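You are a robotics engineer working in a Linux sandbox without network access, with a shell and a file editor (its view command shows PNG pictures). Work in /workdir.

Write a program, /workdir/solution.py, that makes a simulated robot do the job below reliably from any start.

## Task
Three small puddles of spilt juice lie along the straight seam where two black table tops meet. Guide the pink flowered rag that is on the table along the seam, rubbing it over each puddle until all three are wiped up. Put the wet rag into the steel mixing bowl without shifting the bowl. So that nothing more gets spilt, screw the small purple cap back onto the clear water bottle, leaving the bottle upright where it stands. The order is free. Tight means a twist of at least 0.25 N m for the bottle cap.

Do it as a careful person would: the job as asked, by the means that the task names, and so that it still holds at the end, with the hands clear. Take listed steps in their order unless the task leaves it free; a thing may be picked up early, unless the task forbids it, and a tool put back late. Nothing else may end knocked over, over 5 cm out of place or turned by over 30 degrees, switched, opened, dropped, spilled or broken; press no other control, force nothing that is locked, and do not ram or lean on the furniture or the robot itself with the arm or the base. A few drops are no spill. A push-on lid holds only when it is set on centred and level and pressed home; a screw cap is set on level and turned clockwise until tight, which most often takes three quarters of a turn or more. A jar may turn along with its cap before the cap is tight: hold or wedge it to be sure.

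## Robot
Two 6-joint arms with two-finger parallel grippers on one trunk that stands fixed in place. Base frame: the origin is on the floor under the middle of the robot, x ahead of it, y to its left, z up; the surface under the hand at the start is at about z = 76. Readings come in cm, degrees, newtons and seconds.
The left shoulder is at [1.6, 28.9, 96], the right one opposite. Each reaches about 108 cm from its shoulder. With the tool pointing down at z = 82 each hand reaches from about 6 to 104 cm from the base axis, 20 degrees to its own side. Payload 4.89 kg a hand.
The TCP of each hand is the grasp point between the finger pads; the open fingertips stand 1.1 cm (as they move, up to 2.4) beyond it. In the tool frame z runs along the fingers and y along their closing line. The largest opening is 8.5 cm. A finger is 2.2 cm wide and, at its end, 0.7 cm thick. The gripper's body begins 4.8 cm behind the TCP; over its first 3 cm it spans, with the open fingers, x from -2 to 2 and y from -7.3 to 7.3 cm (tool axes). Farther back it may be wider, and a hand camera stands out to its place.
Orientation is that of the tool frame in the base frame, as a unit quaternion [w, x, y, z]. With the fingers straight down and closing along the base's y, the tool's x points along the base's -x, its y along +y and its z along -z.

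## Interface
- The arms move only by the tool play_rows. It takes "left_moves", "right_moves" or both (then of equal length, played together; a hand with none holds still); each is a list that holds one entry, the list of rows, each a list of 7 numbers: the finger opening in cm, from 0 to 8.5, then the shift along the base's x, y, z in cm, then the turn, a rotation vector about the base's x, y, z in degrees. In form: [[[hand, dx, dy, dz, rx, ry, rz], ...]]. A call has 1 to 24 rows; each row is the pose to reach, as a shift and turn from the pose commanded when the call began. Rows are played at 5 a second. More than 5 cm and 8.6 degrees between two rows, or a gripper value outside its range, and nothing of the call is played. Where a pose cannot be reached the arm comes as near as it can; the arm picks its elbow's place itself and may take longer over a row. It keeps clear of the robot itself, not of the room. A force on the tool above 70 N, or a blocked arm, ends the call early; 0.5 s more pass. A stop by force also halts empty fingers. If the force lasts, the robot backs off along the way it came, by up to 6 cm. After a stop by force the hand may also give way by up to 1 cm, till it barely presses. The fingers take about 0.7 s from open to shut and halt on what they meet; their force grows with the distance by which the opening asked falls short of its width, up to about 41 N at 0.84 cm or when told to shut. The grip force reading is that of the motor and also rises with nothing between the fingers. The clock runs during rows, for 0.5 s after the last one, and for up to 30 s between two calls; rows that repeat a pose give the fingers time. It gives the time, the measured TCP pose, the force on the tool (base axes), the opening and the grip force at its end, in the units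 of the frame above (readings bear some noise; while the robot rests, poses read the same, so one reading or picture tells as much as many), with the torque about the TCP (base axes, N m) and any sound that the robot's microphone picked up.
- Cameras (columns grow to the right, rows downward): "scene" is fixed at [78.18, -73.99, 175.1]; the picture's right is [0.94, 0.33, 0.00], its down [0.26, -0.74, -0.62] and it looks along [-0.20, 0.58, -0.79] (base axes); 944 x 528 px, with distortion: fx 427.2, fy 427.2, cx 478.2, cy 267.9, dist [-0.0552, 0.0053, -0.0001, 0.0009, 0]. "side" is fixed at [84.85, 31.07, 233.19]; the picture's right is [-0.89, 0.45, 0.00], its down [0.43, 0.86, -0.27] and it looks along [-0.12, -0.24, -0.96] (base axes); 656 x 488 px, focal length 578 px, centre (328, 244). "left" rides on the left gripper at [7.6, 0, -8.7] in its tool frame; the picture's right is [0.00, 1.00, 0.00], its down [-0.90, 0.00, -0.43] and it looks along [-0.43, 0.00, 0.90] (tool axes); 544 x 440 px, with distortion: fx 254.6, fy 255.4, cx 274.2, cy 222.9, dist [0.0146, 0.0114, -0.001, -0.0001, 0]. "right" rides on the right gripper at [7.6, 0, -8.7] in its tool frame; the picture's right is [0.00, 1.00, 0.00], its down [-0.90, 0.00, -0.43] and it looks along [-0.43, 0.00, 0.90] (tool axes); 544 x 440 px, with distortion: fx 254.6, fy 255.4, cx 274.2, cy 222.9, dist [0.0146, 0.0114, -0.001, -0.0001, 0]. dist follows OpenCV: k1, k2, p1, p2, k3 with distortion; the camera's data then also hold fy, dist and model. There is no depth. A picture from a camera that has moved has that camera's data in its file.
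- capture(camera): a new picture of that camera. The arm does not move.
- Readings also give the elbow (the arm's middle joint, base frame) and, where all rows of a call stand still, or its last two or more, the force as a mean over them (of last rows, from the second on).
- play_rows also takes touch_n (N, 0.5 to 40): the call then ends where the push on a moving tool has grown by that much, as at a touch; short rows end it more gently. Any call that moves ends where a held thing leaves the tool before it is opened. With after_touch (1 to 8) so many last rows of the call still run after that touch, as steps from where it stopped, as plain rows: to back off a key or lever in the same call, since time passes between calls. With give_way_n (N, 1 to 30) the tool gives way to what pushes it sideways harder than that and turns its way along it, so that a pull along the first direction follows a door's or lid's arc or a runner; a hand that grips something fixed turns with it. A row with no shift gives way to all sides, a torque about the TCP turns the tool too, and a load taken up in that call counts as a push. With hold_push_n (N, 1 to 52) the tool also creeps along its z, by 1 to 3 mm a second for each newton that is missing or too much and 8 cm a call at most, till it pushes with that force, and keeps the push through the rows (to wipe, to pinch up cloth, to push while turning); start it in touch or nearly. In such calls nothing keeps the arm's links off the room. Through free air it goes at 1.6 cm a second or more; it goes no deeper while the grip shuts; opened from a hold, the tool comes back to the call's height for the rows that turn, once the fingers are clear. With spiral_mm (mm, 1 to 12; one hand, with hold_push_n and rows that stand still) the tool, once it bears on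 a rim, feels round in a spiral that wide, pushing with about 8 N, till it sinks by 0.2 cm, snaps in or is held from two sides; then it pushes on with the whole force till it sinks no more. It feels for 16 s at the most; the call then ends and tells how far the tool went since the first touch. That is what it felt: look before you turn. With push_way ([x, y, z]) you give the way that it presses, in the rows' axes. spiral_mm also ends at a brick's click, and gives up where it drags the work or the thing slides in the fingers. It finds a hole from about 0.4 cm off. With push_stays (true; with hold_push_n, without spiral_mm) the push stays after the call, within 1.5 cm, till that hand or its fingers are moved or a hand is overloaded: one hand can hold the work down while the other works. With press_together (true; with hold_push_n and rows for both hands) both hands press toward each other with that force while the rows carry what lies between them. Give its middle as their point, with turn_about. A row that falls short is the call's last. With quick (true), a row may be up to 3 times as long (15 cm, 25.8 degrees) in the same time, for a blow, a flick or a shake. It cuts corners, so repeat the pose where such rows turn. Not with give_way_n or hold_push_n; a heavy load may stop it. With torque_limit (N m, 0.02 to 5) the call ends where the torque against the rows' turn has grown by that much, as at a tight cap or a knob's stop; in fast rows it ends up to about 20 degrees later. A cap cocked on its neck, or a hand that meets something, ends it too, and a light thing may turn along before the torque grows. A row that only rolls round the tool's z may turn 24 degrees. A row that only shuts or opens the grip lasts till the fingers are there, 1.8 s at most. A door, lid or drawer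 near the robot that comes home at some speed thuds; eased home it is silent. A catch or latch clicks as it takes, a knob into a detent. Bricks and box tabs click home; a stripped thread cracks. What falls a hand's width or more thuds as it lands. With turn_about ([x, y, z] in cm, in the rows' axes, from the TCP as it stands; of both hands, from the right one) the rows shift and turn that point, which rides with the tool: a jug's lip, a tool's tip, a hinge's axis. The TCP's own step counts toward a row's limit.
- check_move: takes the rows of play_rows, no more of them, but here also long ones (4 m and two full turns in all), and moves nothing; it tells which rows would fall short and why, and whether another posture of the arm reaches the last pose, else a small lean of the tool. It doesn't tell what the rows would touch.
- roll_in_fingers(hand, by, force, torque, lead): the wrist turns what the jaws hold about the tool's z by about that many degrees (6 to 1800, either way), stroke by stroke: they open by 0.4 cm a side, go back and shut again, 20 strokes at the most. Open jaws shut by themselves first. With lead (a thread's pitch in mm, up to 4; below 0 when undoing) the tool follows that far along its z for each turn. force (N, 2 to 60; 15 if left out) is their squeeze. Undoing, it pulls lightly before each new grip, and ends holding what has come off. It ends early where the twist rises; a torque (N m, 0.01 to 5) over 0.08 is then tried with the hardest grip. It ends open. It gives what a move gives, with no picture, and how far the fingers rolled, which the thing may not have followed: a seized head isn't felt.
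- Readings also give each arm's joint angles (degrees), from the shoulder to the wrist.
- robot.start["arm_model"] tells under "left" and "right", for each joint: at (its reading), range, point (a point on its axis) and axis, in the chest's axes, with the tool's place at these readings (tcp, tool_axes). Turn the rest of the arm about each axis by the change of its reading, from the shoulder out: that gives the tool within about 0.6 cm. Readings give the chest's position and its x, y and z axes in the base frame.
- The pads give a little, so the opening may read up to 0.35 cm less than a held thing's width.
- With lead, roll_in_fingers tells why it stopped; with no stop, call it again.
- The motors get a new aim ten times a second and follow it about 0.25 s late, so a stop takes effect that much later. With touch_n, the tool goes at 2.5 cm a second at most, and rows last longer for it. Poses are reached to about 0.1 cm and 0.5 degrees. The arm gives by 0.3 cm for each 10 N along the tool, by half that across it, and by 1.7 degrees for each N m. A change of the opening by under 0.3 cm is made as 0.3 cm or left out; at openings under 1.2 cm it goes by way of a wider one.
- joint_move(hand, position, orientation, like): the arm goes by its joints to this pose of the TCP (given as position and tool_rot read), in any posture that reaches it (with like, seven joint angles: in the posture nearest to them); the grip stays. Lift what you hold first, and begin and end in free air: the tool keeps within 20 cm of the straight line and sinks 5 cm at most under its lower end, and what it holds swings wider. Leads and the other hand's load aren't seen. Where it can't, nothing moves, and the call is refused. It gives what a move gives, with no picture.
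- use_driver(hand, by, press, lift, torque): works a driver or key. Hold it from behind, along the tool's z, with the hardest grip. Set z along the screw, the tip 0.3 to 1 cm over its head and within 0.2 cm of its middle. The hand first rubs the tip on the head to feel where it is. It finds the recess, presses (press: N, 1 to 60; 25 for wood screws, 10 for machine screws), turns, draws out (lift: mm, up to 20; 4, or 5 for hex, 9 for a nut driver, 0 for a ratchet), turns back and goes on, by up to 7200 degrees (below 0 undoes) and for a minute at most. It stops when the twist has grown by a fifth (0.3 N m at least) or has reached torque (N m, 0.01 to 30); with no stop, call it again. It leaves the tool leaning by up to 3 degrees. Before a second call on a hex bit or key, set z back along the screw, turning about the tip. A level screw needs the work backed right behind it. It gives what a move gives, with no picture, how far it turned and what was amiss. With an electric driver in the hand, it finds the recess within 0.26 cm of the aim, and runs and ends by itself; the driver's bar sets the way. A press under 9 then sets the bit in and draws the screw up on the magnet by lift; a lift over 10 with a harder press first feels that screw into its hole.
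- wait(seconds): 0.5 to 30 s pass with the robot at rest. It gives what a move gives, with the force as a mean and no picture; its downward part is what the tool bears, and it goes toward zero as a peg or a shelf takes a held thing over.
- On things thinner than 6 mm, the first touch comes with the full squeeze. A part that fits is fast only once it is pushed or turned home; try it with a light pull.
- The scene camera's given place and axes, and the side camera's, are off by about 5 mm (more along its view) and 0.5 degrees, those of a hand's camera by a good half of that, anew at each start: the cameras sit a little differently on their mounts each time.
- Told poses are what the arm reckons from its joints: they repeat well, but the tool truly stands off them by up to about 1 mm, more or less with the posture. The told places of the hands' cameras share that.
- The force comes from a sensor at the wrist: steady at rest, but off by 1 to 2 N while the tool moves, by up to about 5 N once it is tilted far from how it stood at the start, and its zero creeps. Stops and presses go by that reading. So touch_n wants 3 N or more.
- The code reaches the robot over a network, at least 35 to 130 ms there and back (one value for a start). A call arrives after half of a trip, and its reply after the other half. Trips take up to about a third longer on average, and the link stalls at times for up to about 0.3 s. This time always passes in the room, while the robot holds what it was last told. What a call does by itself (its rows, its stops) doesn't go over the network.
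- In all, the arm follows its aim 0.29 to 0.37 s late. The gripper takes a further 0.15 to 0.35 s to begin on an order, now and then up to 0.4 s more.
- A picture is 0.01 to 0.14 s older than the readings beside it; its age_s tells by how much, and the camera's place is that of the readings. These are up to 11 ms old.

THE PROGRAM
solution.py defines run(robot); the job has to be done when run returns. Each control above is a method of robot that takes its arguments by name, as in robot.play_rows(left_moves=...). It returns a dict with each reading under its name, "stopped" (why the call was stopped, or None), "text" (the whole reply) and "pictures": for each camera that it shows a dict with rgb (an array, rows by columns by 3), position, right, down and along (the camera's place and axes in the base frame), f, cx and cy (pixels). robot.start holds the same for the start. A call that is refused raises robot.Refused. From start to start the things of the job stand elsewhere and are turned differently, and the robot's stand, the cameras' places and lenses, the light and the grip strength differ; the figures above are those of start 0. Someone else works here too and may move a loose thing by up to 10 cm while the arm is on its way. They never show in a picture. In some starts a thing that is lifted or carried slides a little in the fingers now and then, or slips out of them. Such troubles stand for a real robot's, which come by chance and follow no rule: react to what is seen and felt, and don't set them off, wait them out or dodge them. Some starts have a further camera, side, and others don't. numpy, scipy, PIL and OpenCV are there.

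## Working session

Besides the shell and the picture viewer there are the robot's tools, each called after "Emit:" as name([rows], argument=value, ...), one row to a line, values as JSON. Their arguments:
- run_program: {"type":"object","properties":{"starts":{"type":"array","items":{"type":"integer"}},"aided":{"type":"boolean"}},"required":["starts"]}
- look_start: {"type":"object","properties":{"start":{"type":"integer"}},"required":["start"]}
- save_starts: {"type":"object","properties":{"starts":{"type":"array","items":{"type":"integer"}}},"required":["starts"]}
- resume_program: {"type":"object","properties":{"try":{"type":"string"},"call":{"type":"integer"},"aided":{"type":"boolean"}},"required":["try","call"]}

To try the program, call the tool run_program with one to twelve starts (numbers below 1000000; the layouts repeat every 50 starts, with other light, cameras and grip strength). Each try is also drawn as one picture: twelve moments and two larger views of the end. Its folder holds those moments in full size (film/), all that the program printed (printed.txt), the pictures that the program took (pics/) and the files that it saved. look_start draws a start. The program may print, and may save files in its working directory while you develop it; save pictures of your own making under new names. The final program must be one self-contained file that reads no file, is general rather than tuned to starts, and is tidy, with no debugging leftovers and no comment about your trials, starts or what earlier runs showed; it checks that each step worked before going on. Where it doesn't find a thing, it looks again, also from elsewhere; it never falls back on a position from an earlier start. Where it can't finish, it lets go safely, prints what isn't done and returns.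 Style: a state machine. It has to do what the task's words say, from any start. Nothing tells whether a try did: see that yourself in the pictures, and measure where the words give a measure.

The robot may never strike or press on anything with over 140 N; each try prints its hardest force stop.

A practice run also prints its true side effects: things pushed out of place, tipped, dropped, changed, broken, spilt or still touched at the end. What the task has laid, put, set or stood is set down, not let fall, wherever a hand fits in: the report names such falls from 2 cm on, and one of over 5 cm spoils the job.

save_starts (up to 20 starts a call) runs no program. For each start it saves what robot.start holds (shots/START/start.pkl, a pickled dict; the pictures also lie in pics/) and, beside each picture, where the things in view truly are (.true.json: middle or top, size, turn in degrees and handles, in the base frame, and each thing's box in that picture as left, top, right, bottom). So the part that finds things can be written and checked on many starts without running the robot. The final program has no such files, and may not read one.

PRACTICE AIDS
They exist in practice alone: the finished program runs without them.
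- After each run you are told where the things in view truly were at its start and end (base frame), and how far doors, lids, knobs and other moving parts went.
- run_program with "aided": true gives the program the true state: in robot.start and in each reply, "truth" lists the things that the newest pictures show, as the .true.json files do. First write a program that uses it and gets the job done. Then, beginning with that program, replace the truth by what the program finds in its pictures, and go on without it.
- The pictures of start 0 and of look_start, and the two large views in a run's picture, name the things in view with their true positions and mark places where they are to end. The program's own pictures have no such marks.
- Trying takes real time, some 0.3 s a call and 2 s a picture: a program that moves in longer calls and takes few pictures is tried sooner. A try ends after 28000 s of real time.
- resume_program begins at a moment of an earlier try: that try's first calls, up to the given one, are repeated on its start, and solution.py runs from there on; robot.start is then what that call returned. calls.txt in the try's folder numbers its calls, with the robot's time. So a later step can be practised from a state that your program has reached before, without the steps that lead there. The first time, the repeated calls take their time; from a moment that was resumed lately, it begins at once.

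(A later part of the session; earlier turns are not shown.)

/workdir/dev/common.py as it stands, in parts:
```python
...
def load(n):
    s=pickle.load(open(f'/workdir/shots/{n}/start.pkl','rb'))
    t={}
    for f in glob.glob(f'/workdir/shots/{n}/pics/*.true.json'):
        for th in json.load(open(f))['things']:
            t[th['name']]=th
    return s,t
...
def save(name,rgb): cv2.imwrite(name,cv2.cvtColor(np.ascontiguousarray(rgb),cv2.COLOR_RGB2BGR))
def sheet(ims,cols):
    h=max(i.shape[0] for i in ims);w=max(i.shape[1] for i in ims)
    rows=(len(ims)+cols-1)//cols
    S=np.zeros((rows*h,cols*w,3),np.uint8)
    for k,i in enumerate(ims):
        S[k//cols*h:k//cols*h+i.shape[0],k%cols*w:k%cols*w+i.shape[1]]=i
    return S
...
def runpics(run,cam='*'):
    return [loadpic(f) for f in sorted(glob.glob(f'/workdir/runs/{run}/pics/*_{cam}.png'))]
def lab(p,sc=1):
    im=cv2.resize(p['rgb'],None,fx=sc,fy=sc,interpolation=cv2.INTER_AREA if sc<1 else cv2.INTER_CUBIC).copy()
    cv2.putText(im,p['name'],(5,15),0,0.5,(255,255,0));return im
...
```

View /workdir/dev/sheet_scene.png

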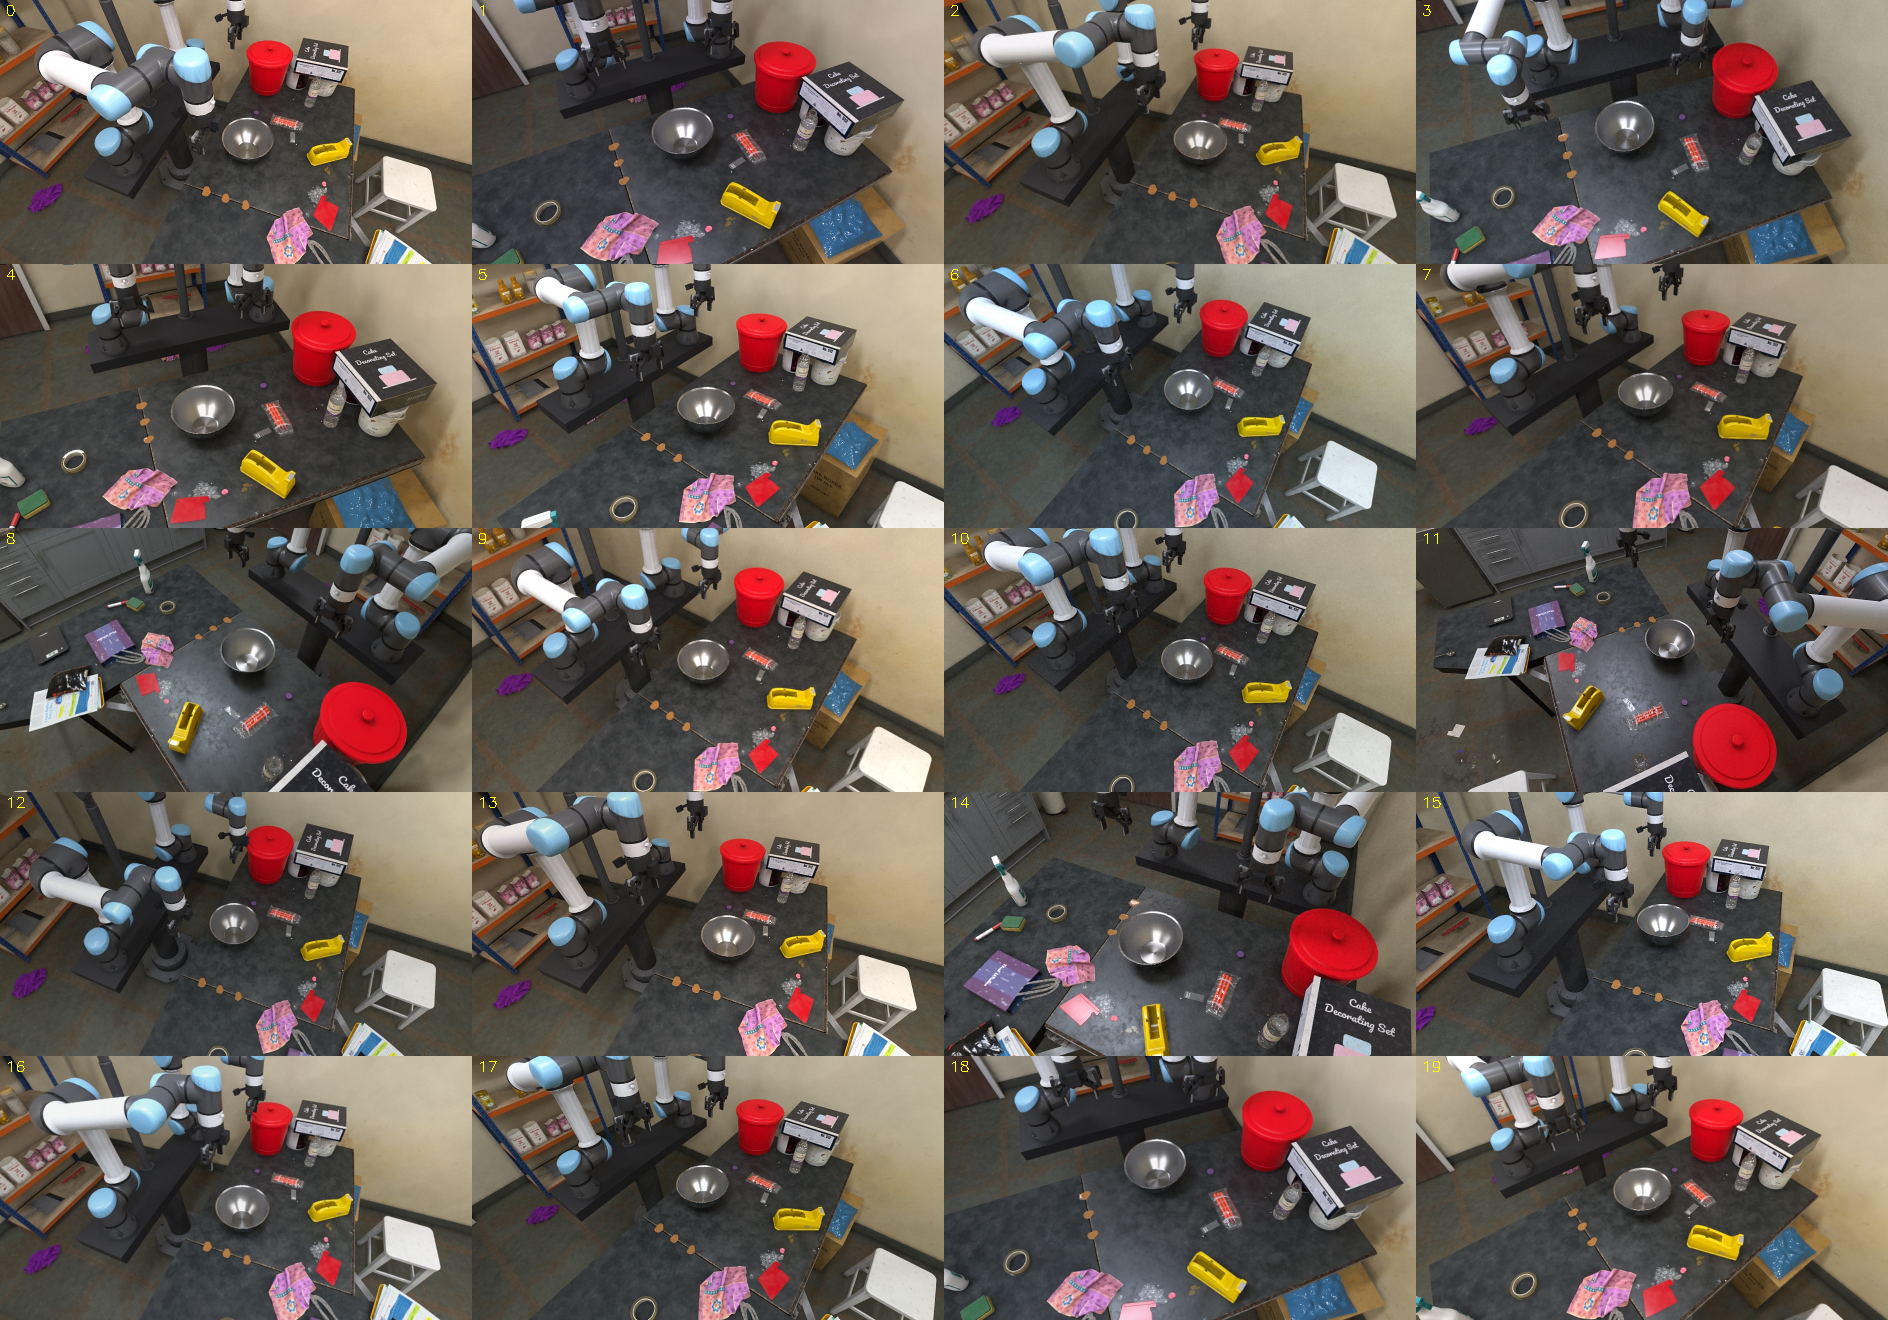

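View /workdir/dev/sheet_left.png

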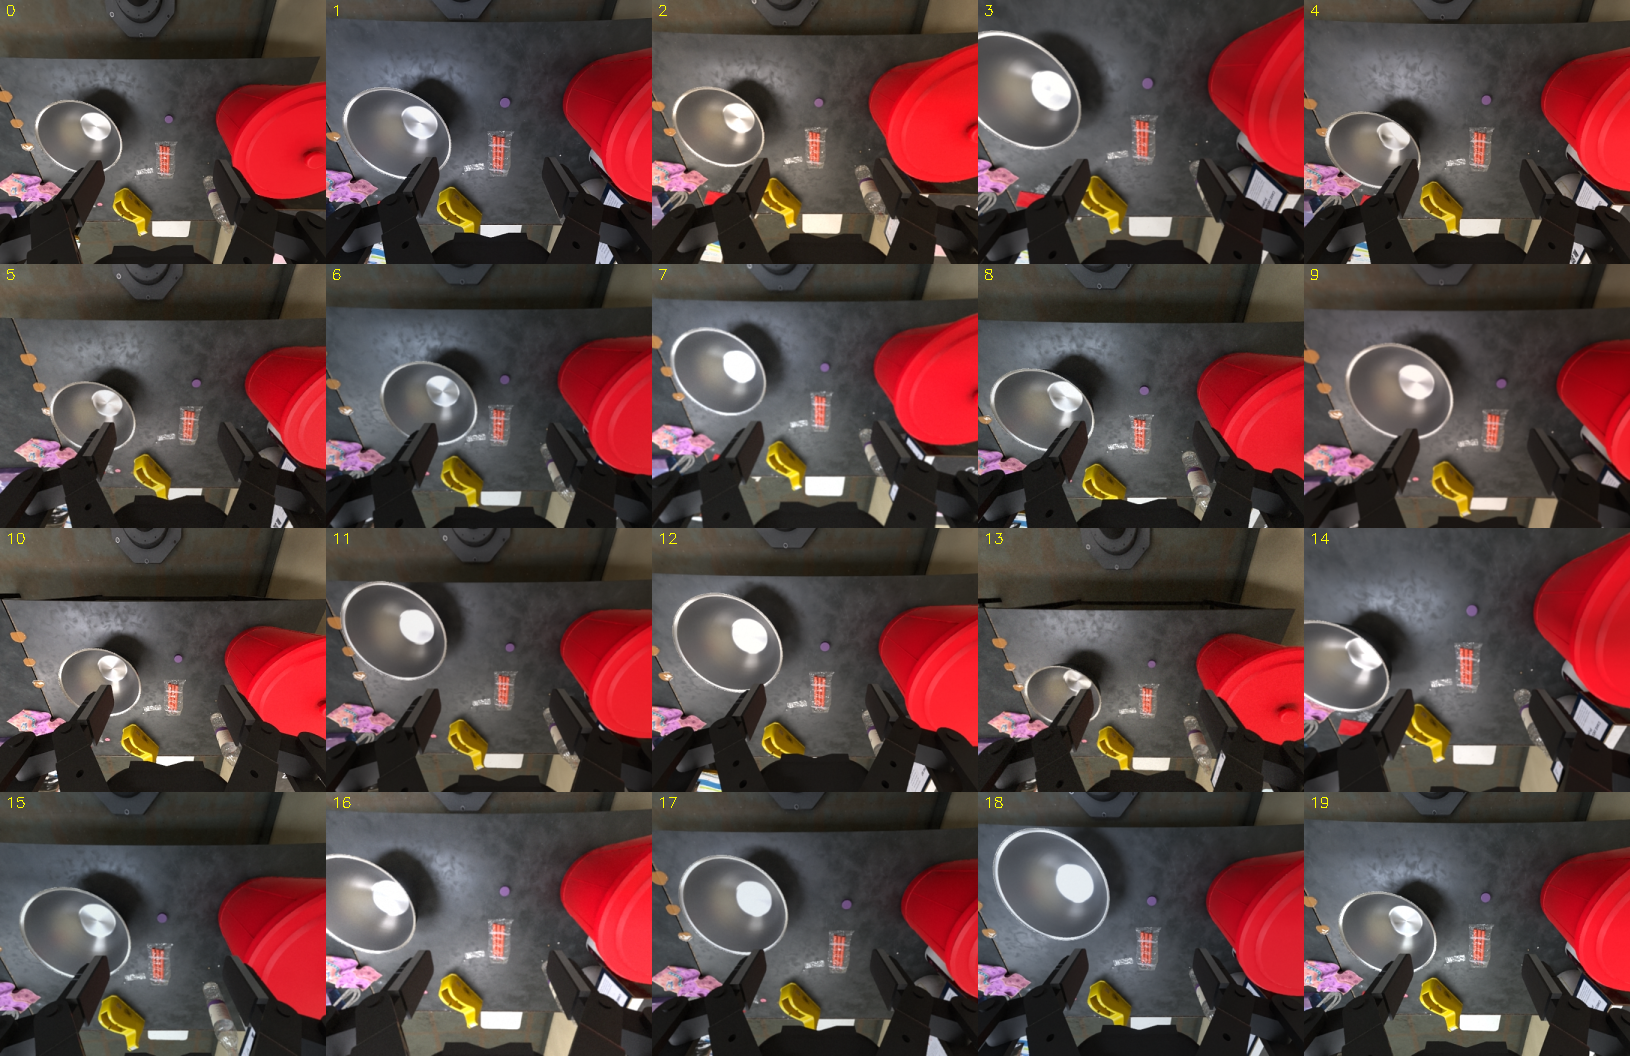

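View /workdir/dev/sheet_right.png

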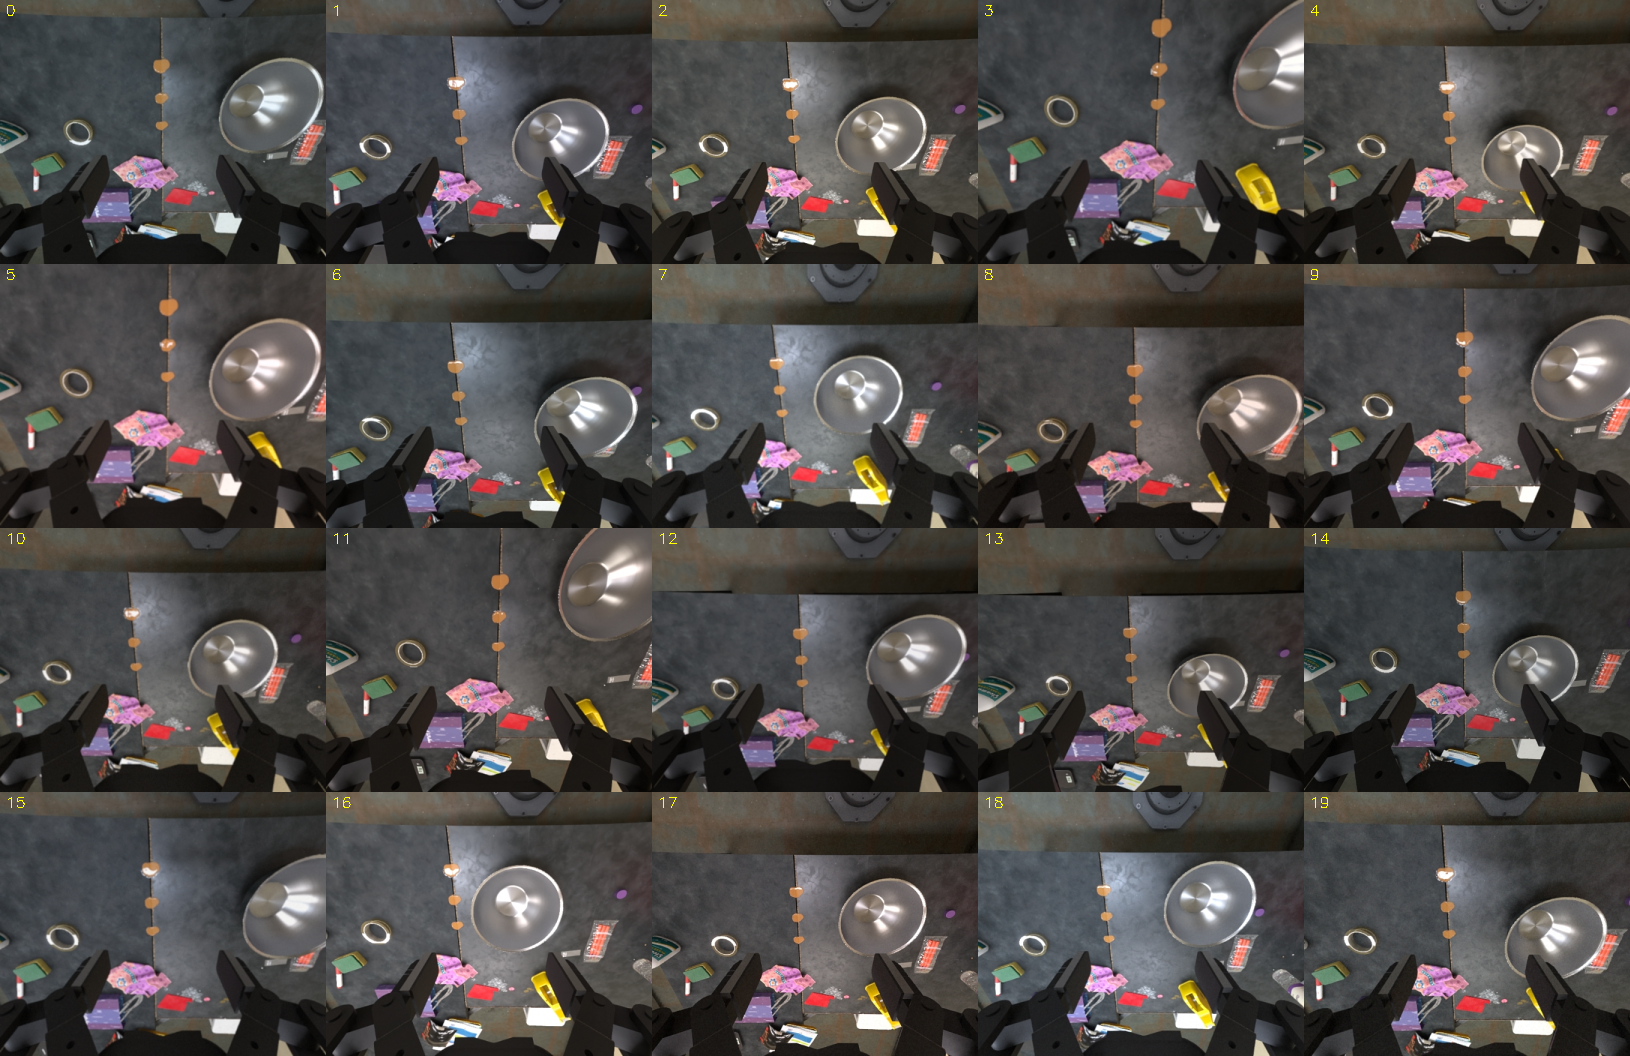

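```bash
cd /workdir/dev; for i in 1 2 3 4 5 6; do echo "#### e$i"; cat e$i.py; done; cat > v2.py <<'E'
from common import *
for n in range(50):
    s,t=load(n)
    print(n,' '.join(f"{k[:9]}:{v['centre'][0]:.1f},{v['centre'][1]:.1f}" for k,v in t.items() if k[:3] in('spa','ste','wat','bot')))
E
python3 v2.py
```

```text
#### e1
def run(robot):
    x=X(robot)
    print([m for m in dir(robot) if not m.startswith('_')])
    t0=time.time()
    x.go('right',[88,-42,100],yawR(0))
    print(x.last['text']);print(x.last.keys(),x.last.get('pictures',{}).keys(),time.time()-t0)
    x.cap('right')
    x.go('right',[91.3,-42.1,84],yawR(0),w=6)
    x.cap('right')
    x.go('right',[91.3,-42.1,76],touch_n=4,step=1)
    x.grip('right',6,n=4,hold_push_n=6)
    x.grip('right',0,n=8,hold_push_n=6)
    print(x.last['text'])
    x.cap('right')
    x.go('right',[88,-42.1,100],step=3)
    x.cap('right');x.cap('scene')
    x.go('right',[76,-35.5,92],step=3)
    x.go('right',[76,-35.5,82],step=3)
    x.go('right',[76,-35.5,76],touch_n=4,step=1)
    x.cap('right');x.cap('scene')
    x.go('right',[43,-35.5,x.pose('right')[0][2]],step=1.5,hold_push_n=6)
    print(x.last['text'])
    x.cap('right');x.cap('scene')
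    x.go('right',[76,-35.5,x.pose('right')[0][2]],step=1.5,hold_push_n=6)
    x.cap('right');x.cap('scene')
    x.go('right',[72,-35.5,106])
    x.cap('right');x.cap('scene');x.cap('side')
    print(time.time()-t0)
    x.go('left',[80,30,114],yawR(45));x.cap('left')
    x.go('left',[84,28,104],yawR(70));x.cap('left')
    x.go('left',[87.2,33,103],yawR(90));x.cap('left')
    x.go('left',[87.2,38,107],yawR(90),w=3);x.cap('left')
    x.go('left',[87.2,41.1,104],yawR(90));x.cap('left');x.cap('scene');x.cap('side')
    print(time.time()-t0)
#### e2
def truth(x,name):
    for t in x.last.get('truth',[]):
        if t['name']==name: return t
def run(robot):
    x=X(robot)
    x.go('left',[35,35,125],yawR(0))
    x.go('right',[57,22,98],yawR(45),w=5);x.cap('right')
    x.go('right',[57,22,86]);x.cap('right')
    x.go('right',[57,22,80],yawR(90));x.cap('right')
    x.go('right',[57,22,77],touch_n=3,step=.4)
    x.go('right',[57,22,78.45]);x.cap('right')
    x.grip('right',2.6);x.cap('right')
    x.go('right',[57,22,82]);x.cap('right')
    x.go('right',[46,12,82])
    x.go('right',[46,12,78.5])
    x.grip('right',5)
    x.go('right',[46,12,100])
    x.go('right',[50,-35,110],yawR(0))
    x.go('left',[46,12,120],yawR(0),w=5)
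    for z,a in ((100,0),(100,90),(100,150),(92,150),(92,60),(92,-30),(83,-30),(83,45),(83,120)):
        x.go('left',[46,12,z],yawR(a));r=robot.capture(camera='left')
    print(r.get('truth'))
    x.go('left',[46,12,80],yawR(90));x.cap('left')
    x.go('left',[46,12,78.45]);x.cap('left')
    x.grip('left',0);x.cap('left')
    x.go('left',[46,12,110]);x.cap('left')
    x.go('left',[75,20,110])
    x.go('left',[87.2,30,103]);x.cap('left')
    x.go('left',[87.2,36,103]);x.cap('left')
    for a in (90,135,170,45,0,90):
        x.go('left',[87.2,41.1,103],yawR(a));x.cap('left')
    x.go('left',[87.2,41.1,102.3],yawR(120));x.cap('left')
    x.go('left',[87.2,41.1,100],touch_n=3,step=.15);x.cap('left');x.cap('scene')
    x.grip('left',0,hold_push_n=8)
    for k in range(6):
        for j in range(3):
            x.rows('left',[[0,0,0,0,0,0,-5*(i+1)] for i in range(4)],hold_push_n=10,torque_limit=0.4);x.show('left','turn')
        print(robot.capture(camera='left').get('truth'))
        if x.last['stopped']: break
        x.grip('left',3.9)
        x.go('left',x.pose('left')[0],yawR(120))
        x.grip('left',0)
    x.cap('scene')
#### e3
def tr(robot):
    print('   TRUTH',[(t['name'],t['centre'],t['yaw'],t['tilt']) for t in robot.capture(camera='left')['truth'] if 'bottle' in t['name']])
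def to(x,p,R,w):
    x.go('left',p,R,w=w);x.go('left',p,R,w=w)
def run(robot):
    x=X(robot);x.w['left']=3.9
    x.rows('left',[[3.9,0,0,1.0,0,0,0]])
    c=[87.22,41.05]
    for f in (10,20,28):
        to(x,c+[100.8],yawR(120),3.9)
        x.grip('left',0)
        x.grip('left',0,n=8,hold_push_n=f)
        for j in range(5):
            x.rows('left',[[0,0,0,0,0,0,-2*(i+1)] for i in range(3)],hold_push_n=f,torque_limit=0.6);x.show('left','turn')
        tr(robot)
        x.grip('left',0,n=8,hold_push_n=2)
        x.grip('left',3.9)
    to(x,c+[100.8],yawR(90),3.9)
    x.last=robot.wait(seconds=2);print(x.last['left_mean force'])
    x.grip('left',0)
    x.go('left',c+[102.3])
    x.last=robot.wait(seconds=2);print('lifted',x.last['left_mean force']);tr(robot)
    x.go('left',c+[100.8],step=.3)
    x.grip('left',3.9)
    for f in (30,40,52):
        to(x,c+[103],yawR(120),3.9 if f==30 else 1.5)
        x.grip('left',1.5)
        x.go('left',c+[101.5],touch_n=4,step=.2)
        x.grip('left',1.5,n=15,hold_push_n=f)
        for j in range(6):
            x.rows('left',[[1.5,0,0,0,0,0,-2*(i+1)] for i in range(3)],hold_push_n=f,torque_limit=0.6);x.show('left','top turn')
        tr(robot)
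        x.grip('left',1.5,n=10,hold_push_n=2)
#### e4
def tr(robot):
    T={t['name']:t for t in robot.capture(camera='left')['truth']}
    print('   TRUTH',[(n,t['centre'],t['yaw'],t['tilt']) for n,t in T.items() if 'bottle' in n]);return T
def to(x,p,R,w):
    x.go('left',p,R,w=w);x.go('left',p,R,w=w)
def run(robot):
    x=X(robot);x.w['left']=0
    b=np.array([87.22,41.07])
    for off in ((.1,0),(0,.15),(-.2,0),(0,-.25),(.3,0),(0,-.4),(-.5,0),(0.7,0)):
        print('OFFSET',off)
        to(x,list(b+off)+[102.5],yawR(120),0)
        x.go('left',list(b+off)+[100.6],touch_n=3,step=.1)
        x.grip('left',0,n=8,hold_push_n=5)
        tr(robot)
        x.rows('left',[[0,0,0,.3*(i+1),0,0,0] for i in range(6)])
        T=tr(robot)
        if T['water bottle']['tilt']>5: break
        b=np.array(T['water bottle']['centre'][:2])
#### e5
def run(robot):
    x=X(robot);x.w['right']=0
    def look():
        x.go('right',[72,-35.5,100]);x.go('right',[60,-27,108],yawR(90));x.cap('right')
    def wipe(offs,f):
        x.go('right',[76,-35.5+offs[0],92]);x.go('right',[76,-35.5+offs[0],80])
        x.go('right',[76,-35.5+offs[0],76],touch_n=4,step=1)
        for i,o in enumerate(offs):
            x.go('right',[76 if i%2==0 else 43,-35.5+o,x.pose('right')[0][2]],step=1.5,hold_push_n=f)
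            x.go('right',[43 if i%2==0 else 76,-35.5+o,x.pose('right')[0][2]],step=1.5,hold_push_n=f)
    look()
    robot.wait(seconds=20);x.cap('right')
    wipe([0,0],8);look()
    wipe([-2,2],8);look()
    wipe([-3.5,3.5],8);look()
    wipe([-1,1],12);look()
    x.go('right',[63.9,-5.5,110]);x.cap('right');x.cap('scene')
    x.go('right',[63.9,-5.5,84],step=2);x.cap('right');x.cap('scene')
    x.grip('right',5);x.cap('right')
    x.go('right',[63.9,-5.5,105],step=2);x.cap('right');x.cap('scene')
    x.go('right',[60,-27,108],yawR(90));x.cap('right')
#### e6
def tr(robot):
    T={t['name']:t for t in robot.capture(camera='left')['truth']}
    print('   TRUTH',[(n,t['centre'],t['yaw'],t['tilt']) for n,t in T.items() if 'bottle' in n]);return T
def run(robot):
    x=X(robot);x.w['left']=0
    def r(tag,rows,**k): x.rows('left',rows,**k);x.show('left',tag)
    for i in range(3): r('zero',[[0,0,0,0,0,0,0]])
    for i in range(6): r('+x.03',[[0,.03,0,0,0,0,0]])
    for i in range(6): r('-x.03',[[0,-.03,0,0,0,0,0]])
    for i in range(4):
        r('up',[[0,0,0,.3,0,0,0]]);r('dn',[[0,0,0,-.3,0,0,0]])
    for i in range(3):
        r('up',[[0,0,0,.1*(j+1),0,0,0] for j in range(3)]);r('dn',[[0,0,0,-.1*(j+1),0,0,0] for j in range(3)]+[[0,0,0,-.3,0,0,0]]*3)
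    x.go('left',[87.22+.2,41.07,102.2])
    r('spiral',[[0,0,0,0,0,0,0]]*4,hold_push_n=6,spiral_mm=3);print(x.last['text'][:600]);tr(robot)
0 spare flo:91.3,-47.1 steel mix:60.2,-11.1 water bot:87.2,36.1
1 spare flo:91.3,-42.1 steel mix:63.9,-5.5 water bot:87.2,41.1 bottle ca:57.0,22.0
2 spare flo:91.3,-42.1 steel mix:63.2,-7.7 water bot:87.2,41.1 bottle ca:57.0,22.0
3 spare flo:86.3,-47.1 steel mix:54.4,-11.8 water bot:82.2,36.1 bottle ca:52.0,17.0
4 spare flo:91.3,-42.1 steel mix:70.5,-10.7 water bot:87.2,41.1 bottle ca:57.0,22.0
5 spare flo:91.3,-42.1 steel mix:65.4,-11.6 water bot:87.2,41.1
6 spare flo:96.3,-42.1 steel mix:66.6,0.6 water bot:92.2,41.1 bottle ca:62.0,22.0
7 spare flo:91.3,-37.1 steel mix:57.1,-3.9 water bot:87.2,46.1
8 spare flo:96.3,-37.1 steel mix:64.7,0.1 water bot:92.2,46.1 bottle ca:62.0,27.0
9 spare flo:96.3,-37.1 steel mix:61.9,-0.2 water bot:92.2,46.1 bottle ca:62.0,27.0
10 spare flo:96.3,-47.1 steel mix:66.6,-8.8 water bot:92.2,36.1
11 spare flo:91.3,-47.1 steel mix:50.3,-14.3 water bot:87.2,36.1 bottle ca:57.0,17.0
12 spare flo:96.3,-42.1 steel mix:58.9,-2.3 water bot:92.2,41.1 bottle ca:62.0,22.0
13 spare flo:96.3,-42.1 steel mix:70.3,-9.1 water bot:92.2,41.1
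14 spare flo:86.3,-47.1 steel mix:66.0,-17.6 water bot:82.2,36.1 bottle ca:52.0,17.0
15 spare flo:96.3,-42.1 steel mix:63.3,1.3 water bot:92.2,41.1 bottle ca:62.0,22.0
16 spare flo:91.3,-42.1 steel mix:59.7,-14.9 water bot:87.2,41.1 bottle ca:57.0,22.0
17 spare flo:96.3,-42.1 steel mix:60.4,-7.9 water bot:92.2,41.1 bottle ca:62.0,22.0
18 spare flo:91.3,-37.1 steel mix:51.9,3.0 water bot:87.2,46.1 bottle ca:57.0,27.0
19 spare flo:91.3,-37.1 steel mix:65.6,-0.4 water bot:87.2,46.1 bottle ca:57.0,27.0
20 spare flo:86.3,-47.1 steel mix:50.8,-17.7 water bot:82.2,36.1 bottle ca:52.0,17.0
21 spare flo:96.3,-42.1 steel mix:56.6,-2.1 water bot:92.2,41.1 bottle ca:62.0,22.0
22 spare flo:91.3,-37.1 steel mix:69.0,-6.4 water bot:87.2,46.1 bottle ca:57.0,27.0
23 spare flo:86.3,-42.1 steel mix:57.3,-11.3 water bot:82.2,41.1 bottle ca:52.0,22.0
24 spare flo:91.3,-47.1 steel mix:58.6,-11.6 water bot:87.2,36.1 bottle ca:57.0,17.0
25 spare flo:96.3,-47.1 steel mix:56.5,-15.0 water bot:92.2,36.1 bottle ca:62.0,17.0
26 spare flo:91.3,-47.1 steel mix:60.4,-5.7 water bot:87.2,36.1 bottle ca:57.0,17.0
27 spare flo:91.3,-37.1 steel mix:64.0,-9.9 water bot:87.2,46.1
28 spare flo:96.3,-42.1 steel mix:59.2,-1.2 water bot:92.2,41.1 bottle ca:62.0,22.0
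29 spare flo:91.3,-37.1 steel mix:63.7,2.4 water bot:87.2,46.1 bottle ca:57.0,27.0
30 spare flo:96.3,-42.1 steel mix:64.9,-9.7 water bot:92.2,41.1 bottle ca:62.0,22.0
31 spare flo:96.3,-47.1 steel mix:62.1,-14.4 water bot:92.2,36.1 bottle ca:62.0,17.0
32 spare flo:91.3,-42.1 steel mix:58.3,-7.4 water bot:87.2,41.1 bottle ca:57.0,22.0
33 spare flo:86.3,-42.1 steel mix:49.4,-2.8 water bot:82.2,41.1
34 spare flo:96.3,-47.1 steel mix:67.3,-17.7 water bot:92.2,36.1 bottle ca:62.0,17.0
35 spare flo:96.3,-47.1 steel mix:69.9,-8.7 water bot:92.2,36.1 bottle ca:62.0,17.0
36 spare flo:91.3,-47.1 steel mix:62.7,-9.4 water bot:87.2,36.1 bottle ca:57.0,17.0
37 spare flo:96.3,-42.1 steel mix:53.1,-3.7 water bot:92.2,41.1 bottle ca:62.0,22.0
38 spare flo:91.3,-37.1 steel mix:51.5,1.1 water bot:87.2,46.1
39 spare flo:91.3,-37.1 steel mix:50.3,5.0 water bot:87.2,46.1 bottle ca:57.0,27.0
40 spare flo:96.3,-37.1 steel mix:57.6,2.0 water bot:92.2,46.1 bottle ca:62.0,27.0
41 spare flo:96.3,-47.1 steel mix:61.6,-9.0 water bot:92.2,36.1
42 spare flo:91.3,-42.1 steel mix:65.6,-11.5 water bot:87.2,41.1 bottle ca:57.0,22.0
43 spare flo:96.3,-37.1 steel mix:58.6,-4.8 water bot:92.2,46.1 bottle ca:62.0,27.0
44 spare flo:86.3,-47.1 steel mix:60.8,-15.2 water bot:82.2,36.1 bottle ca:52.0,17.0
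45 spare flo:91.3,-42.1 steel mix:71.5,-11.3 water bot:87.2,41.1
46 spare flo:91.3,-37.1 steel mix:69.8,-4.0 water bot:87.2,46.1 bottle ca:57.0,27.0
47 spare flo:91.3,-37.1 steel mix:56.5,-7.4 water bot:87.2,46.1 bottle ca:57.0,27.0
48 spare flo:96.3,-42.1 steel mix:59.2,-9.1 water bot:92.2,41.1 bottle ca:62.0,22.0
49 spare flo:91.3,-37.1 steel mix:50.2,5.8 water bot:87.2,46.1 bottle ca:57.0,27.0
```

```bash
cd /workdir/dev; cat > v3.py <<'E'
from common import *
P=runpics('005_start1','left')+[p for p in runpics('006_start1','left') if 55<int(p['name'][:3])<79]
print([(p['name'],np.round(p['position'],1).tolist()) for p in P])
save('a.png',sheet([lab(p,.85) for p in P[:16]],4))
s,t=load(1)
print(s['arm_model']['left']['range'],s['arm_model']['right']['range'])
E
python3 v3.py; ls ../runs/007_start1; grep -n "top\|TRUTH\|grip" ../runs/007_start1/printed.txt | tail -42 | cut -c1-220
```

```text
[('000_left', [45.5, 17.6, 122.8]), ('033_left', [74.6, 24.6, 122.7]), ('035_left', [81.3, 20.8, 112.6]), ('038_left', [87.2, 25.3, 111.6]), ('040_left', [87.1, 30.3, 115.6]), ('042_left', [87.2, 33.5, 112.7]), ('058_left', [87.1, 22.3, 111.7]), ('060_left', [87.2, 28.4, 111.6]), ('062_left', [87.2, 33.4, 111.6]), ('065_left', [92.6, 35.7, 111.6]), ('067_left', [94.6, 39.7, 111.7]), ('070_left', [81.7, 35.6, 111.8]), ('072_left', [79.5, 41.1, 111.7]), ('075_left', [87.1, 33.4, 111.7]), ('077_left', [90.9, 34.4, 111.0])]
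[[-170.0, 170.0], [-95.0, 112.0], [0.0, 0.0], [2.0, 164.0], [-66.0, 273.0], [-170.0, 170.0], [-175.0, 175.0]] [[-170.0, 170.0], [-95.0, 112.0], [0.0, 0.0], [2.0, 164.0], [-66.0, 273.0], [-170.0, 170.0], [-175.0, 175.0]]
calls.txt
film
film.png
pics
printed.txt
solution.py
1: t 109.0 left [ 87.25  41.08 100.29] rv [-0.2  0.1 59.7] F [-0.2, -0.6, 0.6] T [0.06, -0.04, 0.01] w 3.96 g 0.0 stop None []
2:go t 111.3 left [ 87.16  41.1  100.92] rv [-1.000e-01  3.000e-01  1.198e+02] F [-0.1, -0.4, -0.1] T [0.05, -0.04, 0.0] w 3.96 g 0.1 stop None []
3:go t 112.2 left [ 87.28  41.06 100.9 ] rv [4.000e-01 1.000e-01 1.203e+02] F [0.4, -0.4, 0.3] T [0.06, 0.03, 0.01] w 3.96 g 0.0 stop None []
4:grip t 114.3 left [ 87.27  41.06 100.9 ] rv [4.000e-01 1.000e-01 1.203e+02] F [0.4, -0.6, 0.4] T [0.07, 0.05, 0.0] w 3.03 g 29.8 stop None []
5:grip t 116.6 left [ 87.21  41.03 100.89] rv [  0.3   0.  120.3] F [0.0, -0.6, 9.6] T [0.08, 0.1, 0.0] w 3.03 g 29.6 stop None []
6:grip t 118.9 left [ 87.19  41.02 100.88] rv [ 0.000e+00 -1.000e-01  1.203e+02] F [-0.2, -0.1, 19.5] T [0.02, 0.15, 0.01] w 3.03 g 29.9 stop None []
7:grip t 121.2 left [ 87.22  41.01 100.87] rv [ -0.3  -0.4 120.3] F [-0.6, 0.0, 29.6] T [0.02, 0.23, 0.01] w 3.03 g 29.9 stop None []
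8:grip t 123.5 left [ 87.26  41.02 100.73] rv [ -0.6  -0.6 120.3] F [-1.0, -0.4, 37.6] T [-0.03, 0.13, 0.0] w 3.03 g 29.1 stop None []
9:grip t 125.8 left [87.32 41.07 99.31] rv [ -0.7  -0.6 120.3] F [1.0, 0.5, 41.8] T [-0.03, 0.08, 0.02] w 3.0 g 29.8 stop None []
10:grip t 129.5 left [87.29 41.04 99.27] rv [ -0.8  -0.6 120.3] F [1.5, 0.7, 48.1] T [-0.05, 0.21, 0.01] w 3.0 g 29.5 stop None []
11:   TRUTH [('water bottle', [87.3, 41.0, 87.7], 32.0, 0), ('bottle cap', [87.4, 41.0, 99.2], -60.0, 0)]
12:turn t 130.8 left [87.36 41.03 99.16] rv [ -1.   -1.  114.6] F [1.7, 0.1, 46.0] T [-0.23, 0.12, 0.2] w 3.0 g 29.8 stop None []
13:   TRUTH [('water bottle', [87.4, 40.9, 87.7], 31.0, 0), ('bottle cap', [87.4, 40.9, 99.2], -65.0, 0)]
14:turn t 132.2 left [87.28 40.98 99.13] rv [ -0.9  -0.8 108.5] F [0.8, -1.0, 47.5] T [-0.21, 0.2, 0.12] w 3.03 g 29.8 stop None []
15:   TRUTH [('water bottle', [87.3, 40.9, 87.7], 28.0, 0), ('bottle cap', [87.3, 40.9, 99.2], -71.0, 0)]
16:turn t 133.5 left [87.36 41.05 99.03] rv [ -1.1  -0.7 102.9] F [1.3, -1.2, 46.6] T [-0.21, 0.16, 0.23] w 3.03 g 29.2 stop None []
17:   TRUTH [('water bottle', [87.3, 40.9, 87.7], 26.0, 1), ('bottle cap', [87.4, 41.0, 99.2], -75.0, 0)]
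18:turn t 134.9 left [87.35 40.98 99.02] rv [-1.  -0.8 96.9] F [1.0, -1.7, 48.8] T [-0.16, 0.33, 0.22] w 3.07 g 29.7 stop None []
19:   TRUTH [('water bottle', [87.3, 40.8, 87.7], 20.0, 1), ('bottle cap', [87.4, 40.9, 99.2], -81.0, 1)]
20:turn t 136.2 left [87.33 40.92 99.01] rv [-0.5 -0.5 90.6] F [0.5, -1.9, 49.0] T [-0.13, 0.23, 0.24] w 3.03 g 29.6 stop None []
21:   TRUTH [('water bottle', [87.2, 40.8, 87.7], 15.0, 1), ('bottle cap', [87.4, 40.8, 99.2], -88.0, 1)]
22:turn t 137.6 left [87.31 40.94 98.99] rv [-0.4 -0.9 84.6] F [-0.6, -2.8, 48.6] T [-0.19, 0.33, 0.21] w 3.03 g 30.1 stop None []
23:   TRUTH [('water bottle', [87.1, 40.8, 87.7], 9.0, 1), ('bottle cap', [87.3, 40.8, 99.2], -95.0, 1)]
24:turn t 138.9 left [87.26 40.96 98.97] rv [-0.5 -0.7 78.7] F [-1.4, -2.2, 48.1] T [-0.02, 0.37, 0.21] w 3.03 g 29.7 stop None []
25:   TRUTH [('water bottle', [87.1, 40.8, 87.7], 3.0, 1), ('bottle cap', [87.3, 40.9, 99.2], -100.0, 1)]
26:turn t 140.3 left [87.23 41.   98.96] rv [-0.5 -0.7 72.8] F [-1.0, -1.9, 46.1] T [-0.02, 0.47, 0.19] w 3.03 g 30.3 stop None []
27:   TRUTH [('water bottle', [87.0, 40.9, 87.7], -3.0, 1), ('bottle cap', [87.2, 40.9, 99.2], -106.0, 1)]
28:turn t 141.7 left [87.22 41.   98.96] rv [-0.1 -0.8 66.7] F [-1.8, -1.4, 49.6] T [0.11, 0.54, 0.24] w 3.03 g 29.7 stop None []
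29:   TRUTH [('water bottle', [87.0, 41.0, 87.7], -9.0, 1), ('bottle cap', [87.2, 40.9, 99.2], -112.0, 1)]
30:turn t 143.0 left [87.2  41.   98.96] rv [-0.2 -1.1 60.7] F [-1.5, -0.2, 48.3] T [-0.06, 0.41, 0.28] w 3.03 g 29.9 stop None []
31:   TRUTH [('water bottle', [87.0, 41.0, 87.7], -15.0, 1), ('bottle cap', [87.2, 40.9, 99.2], -119.0, 1)]
```

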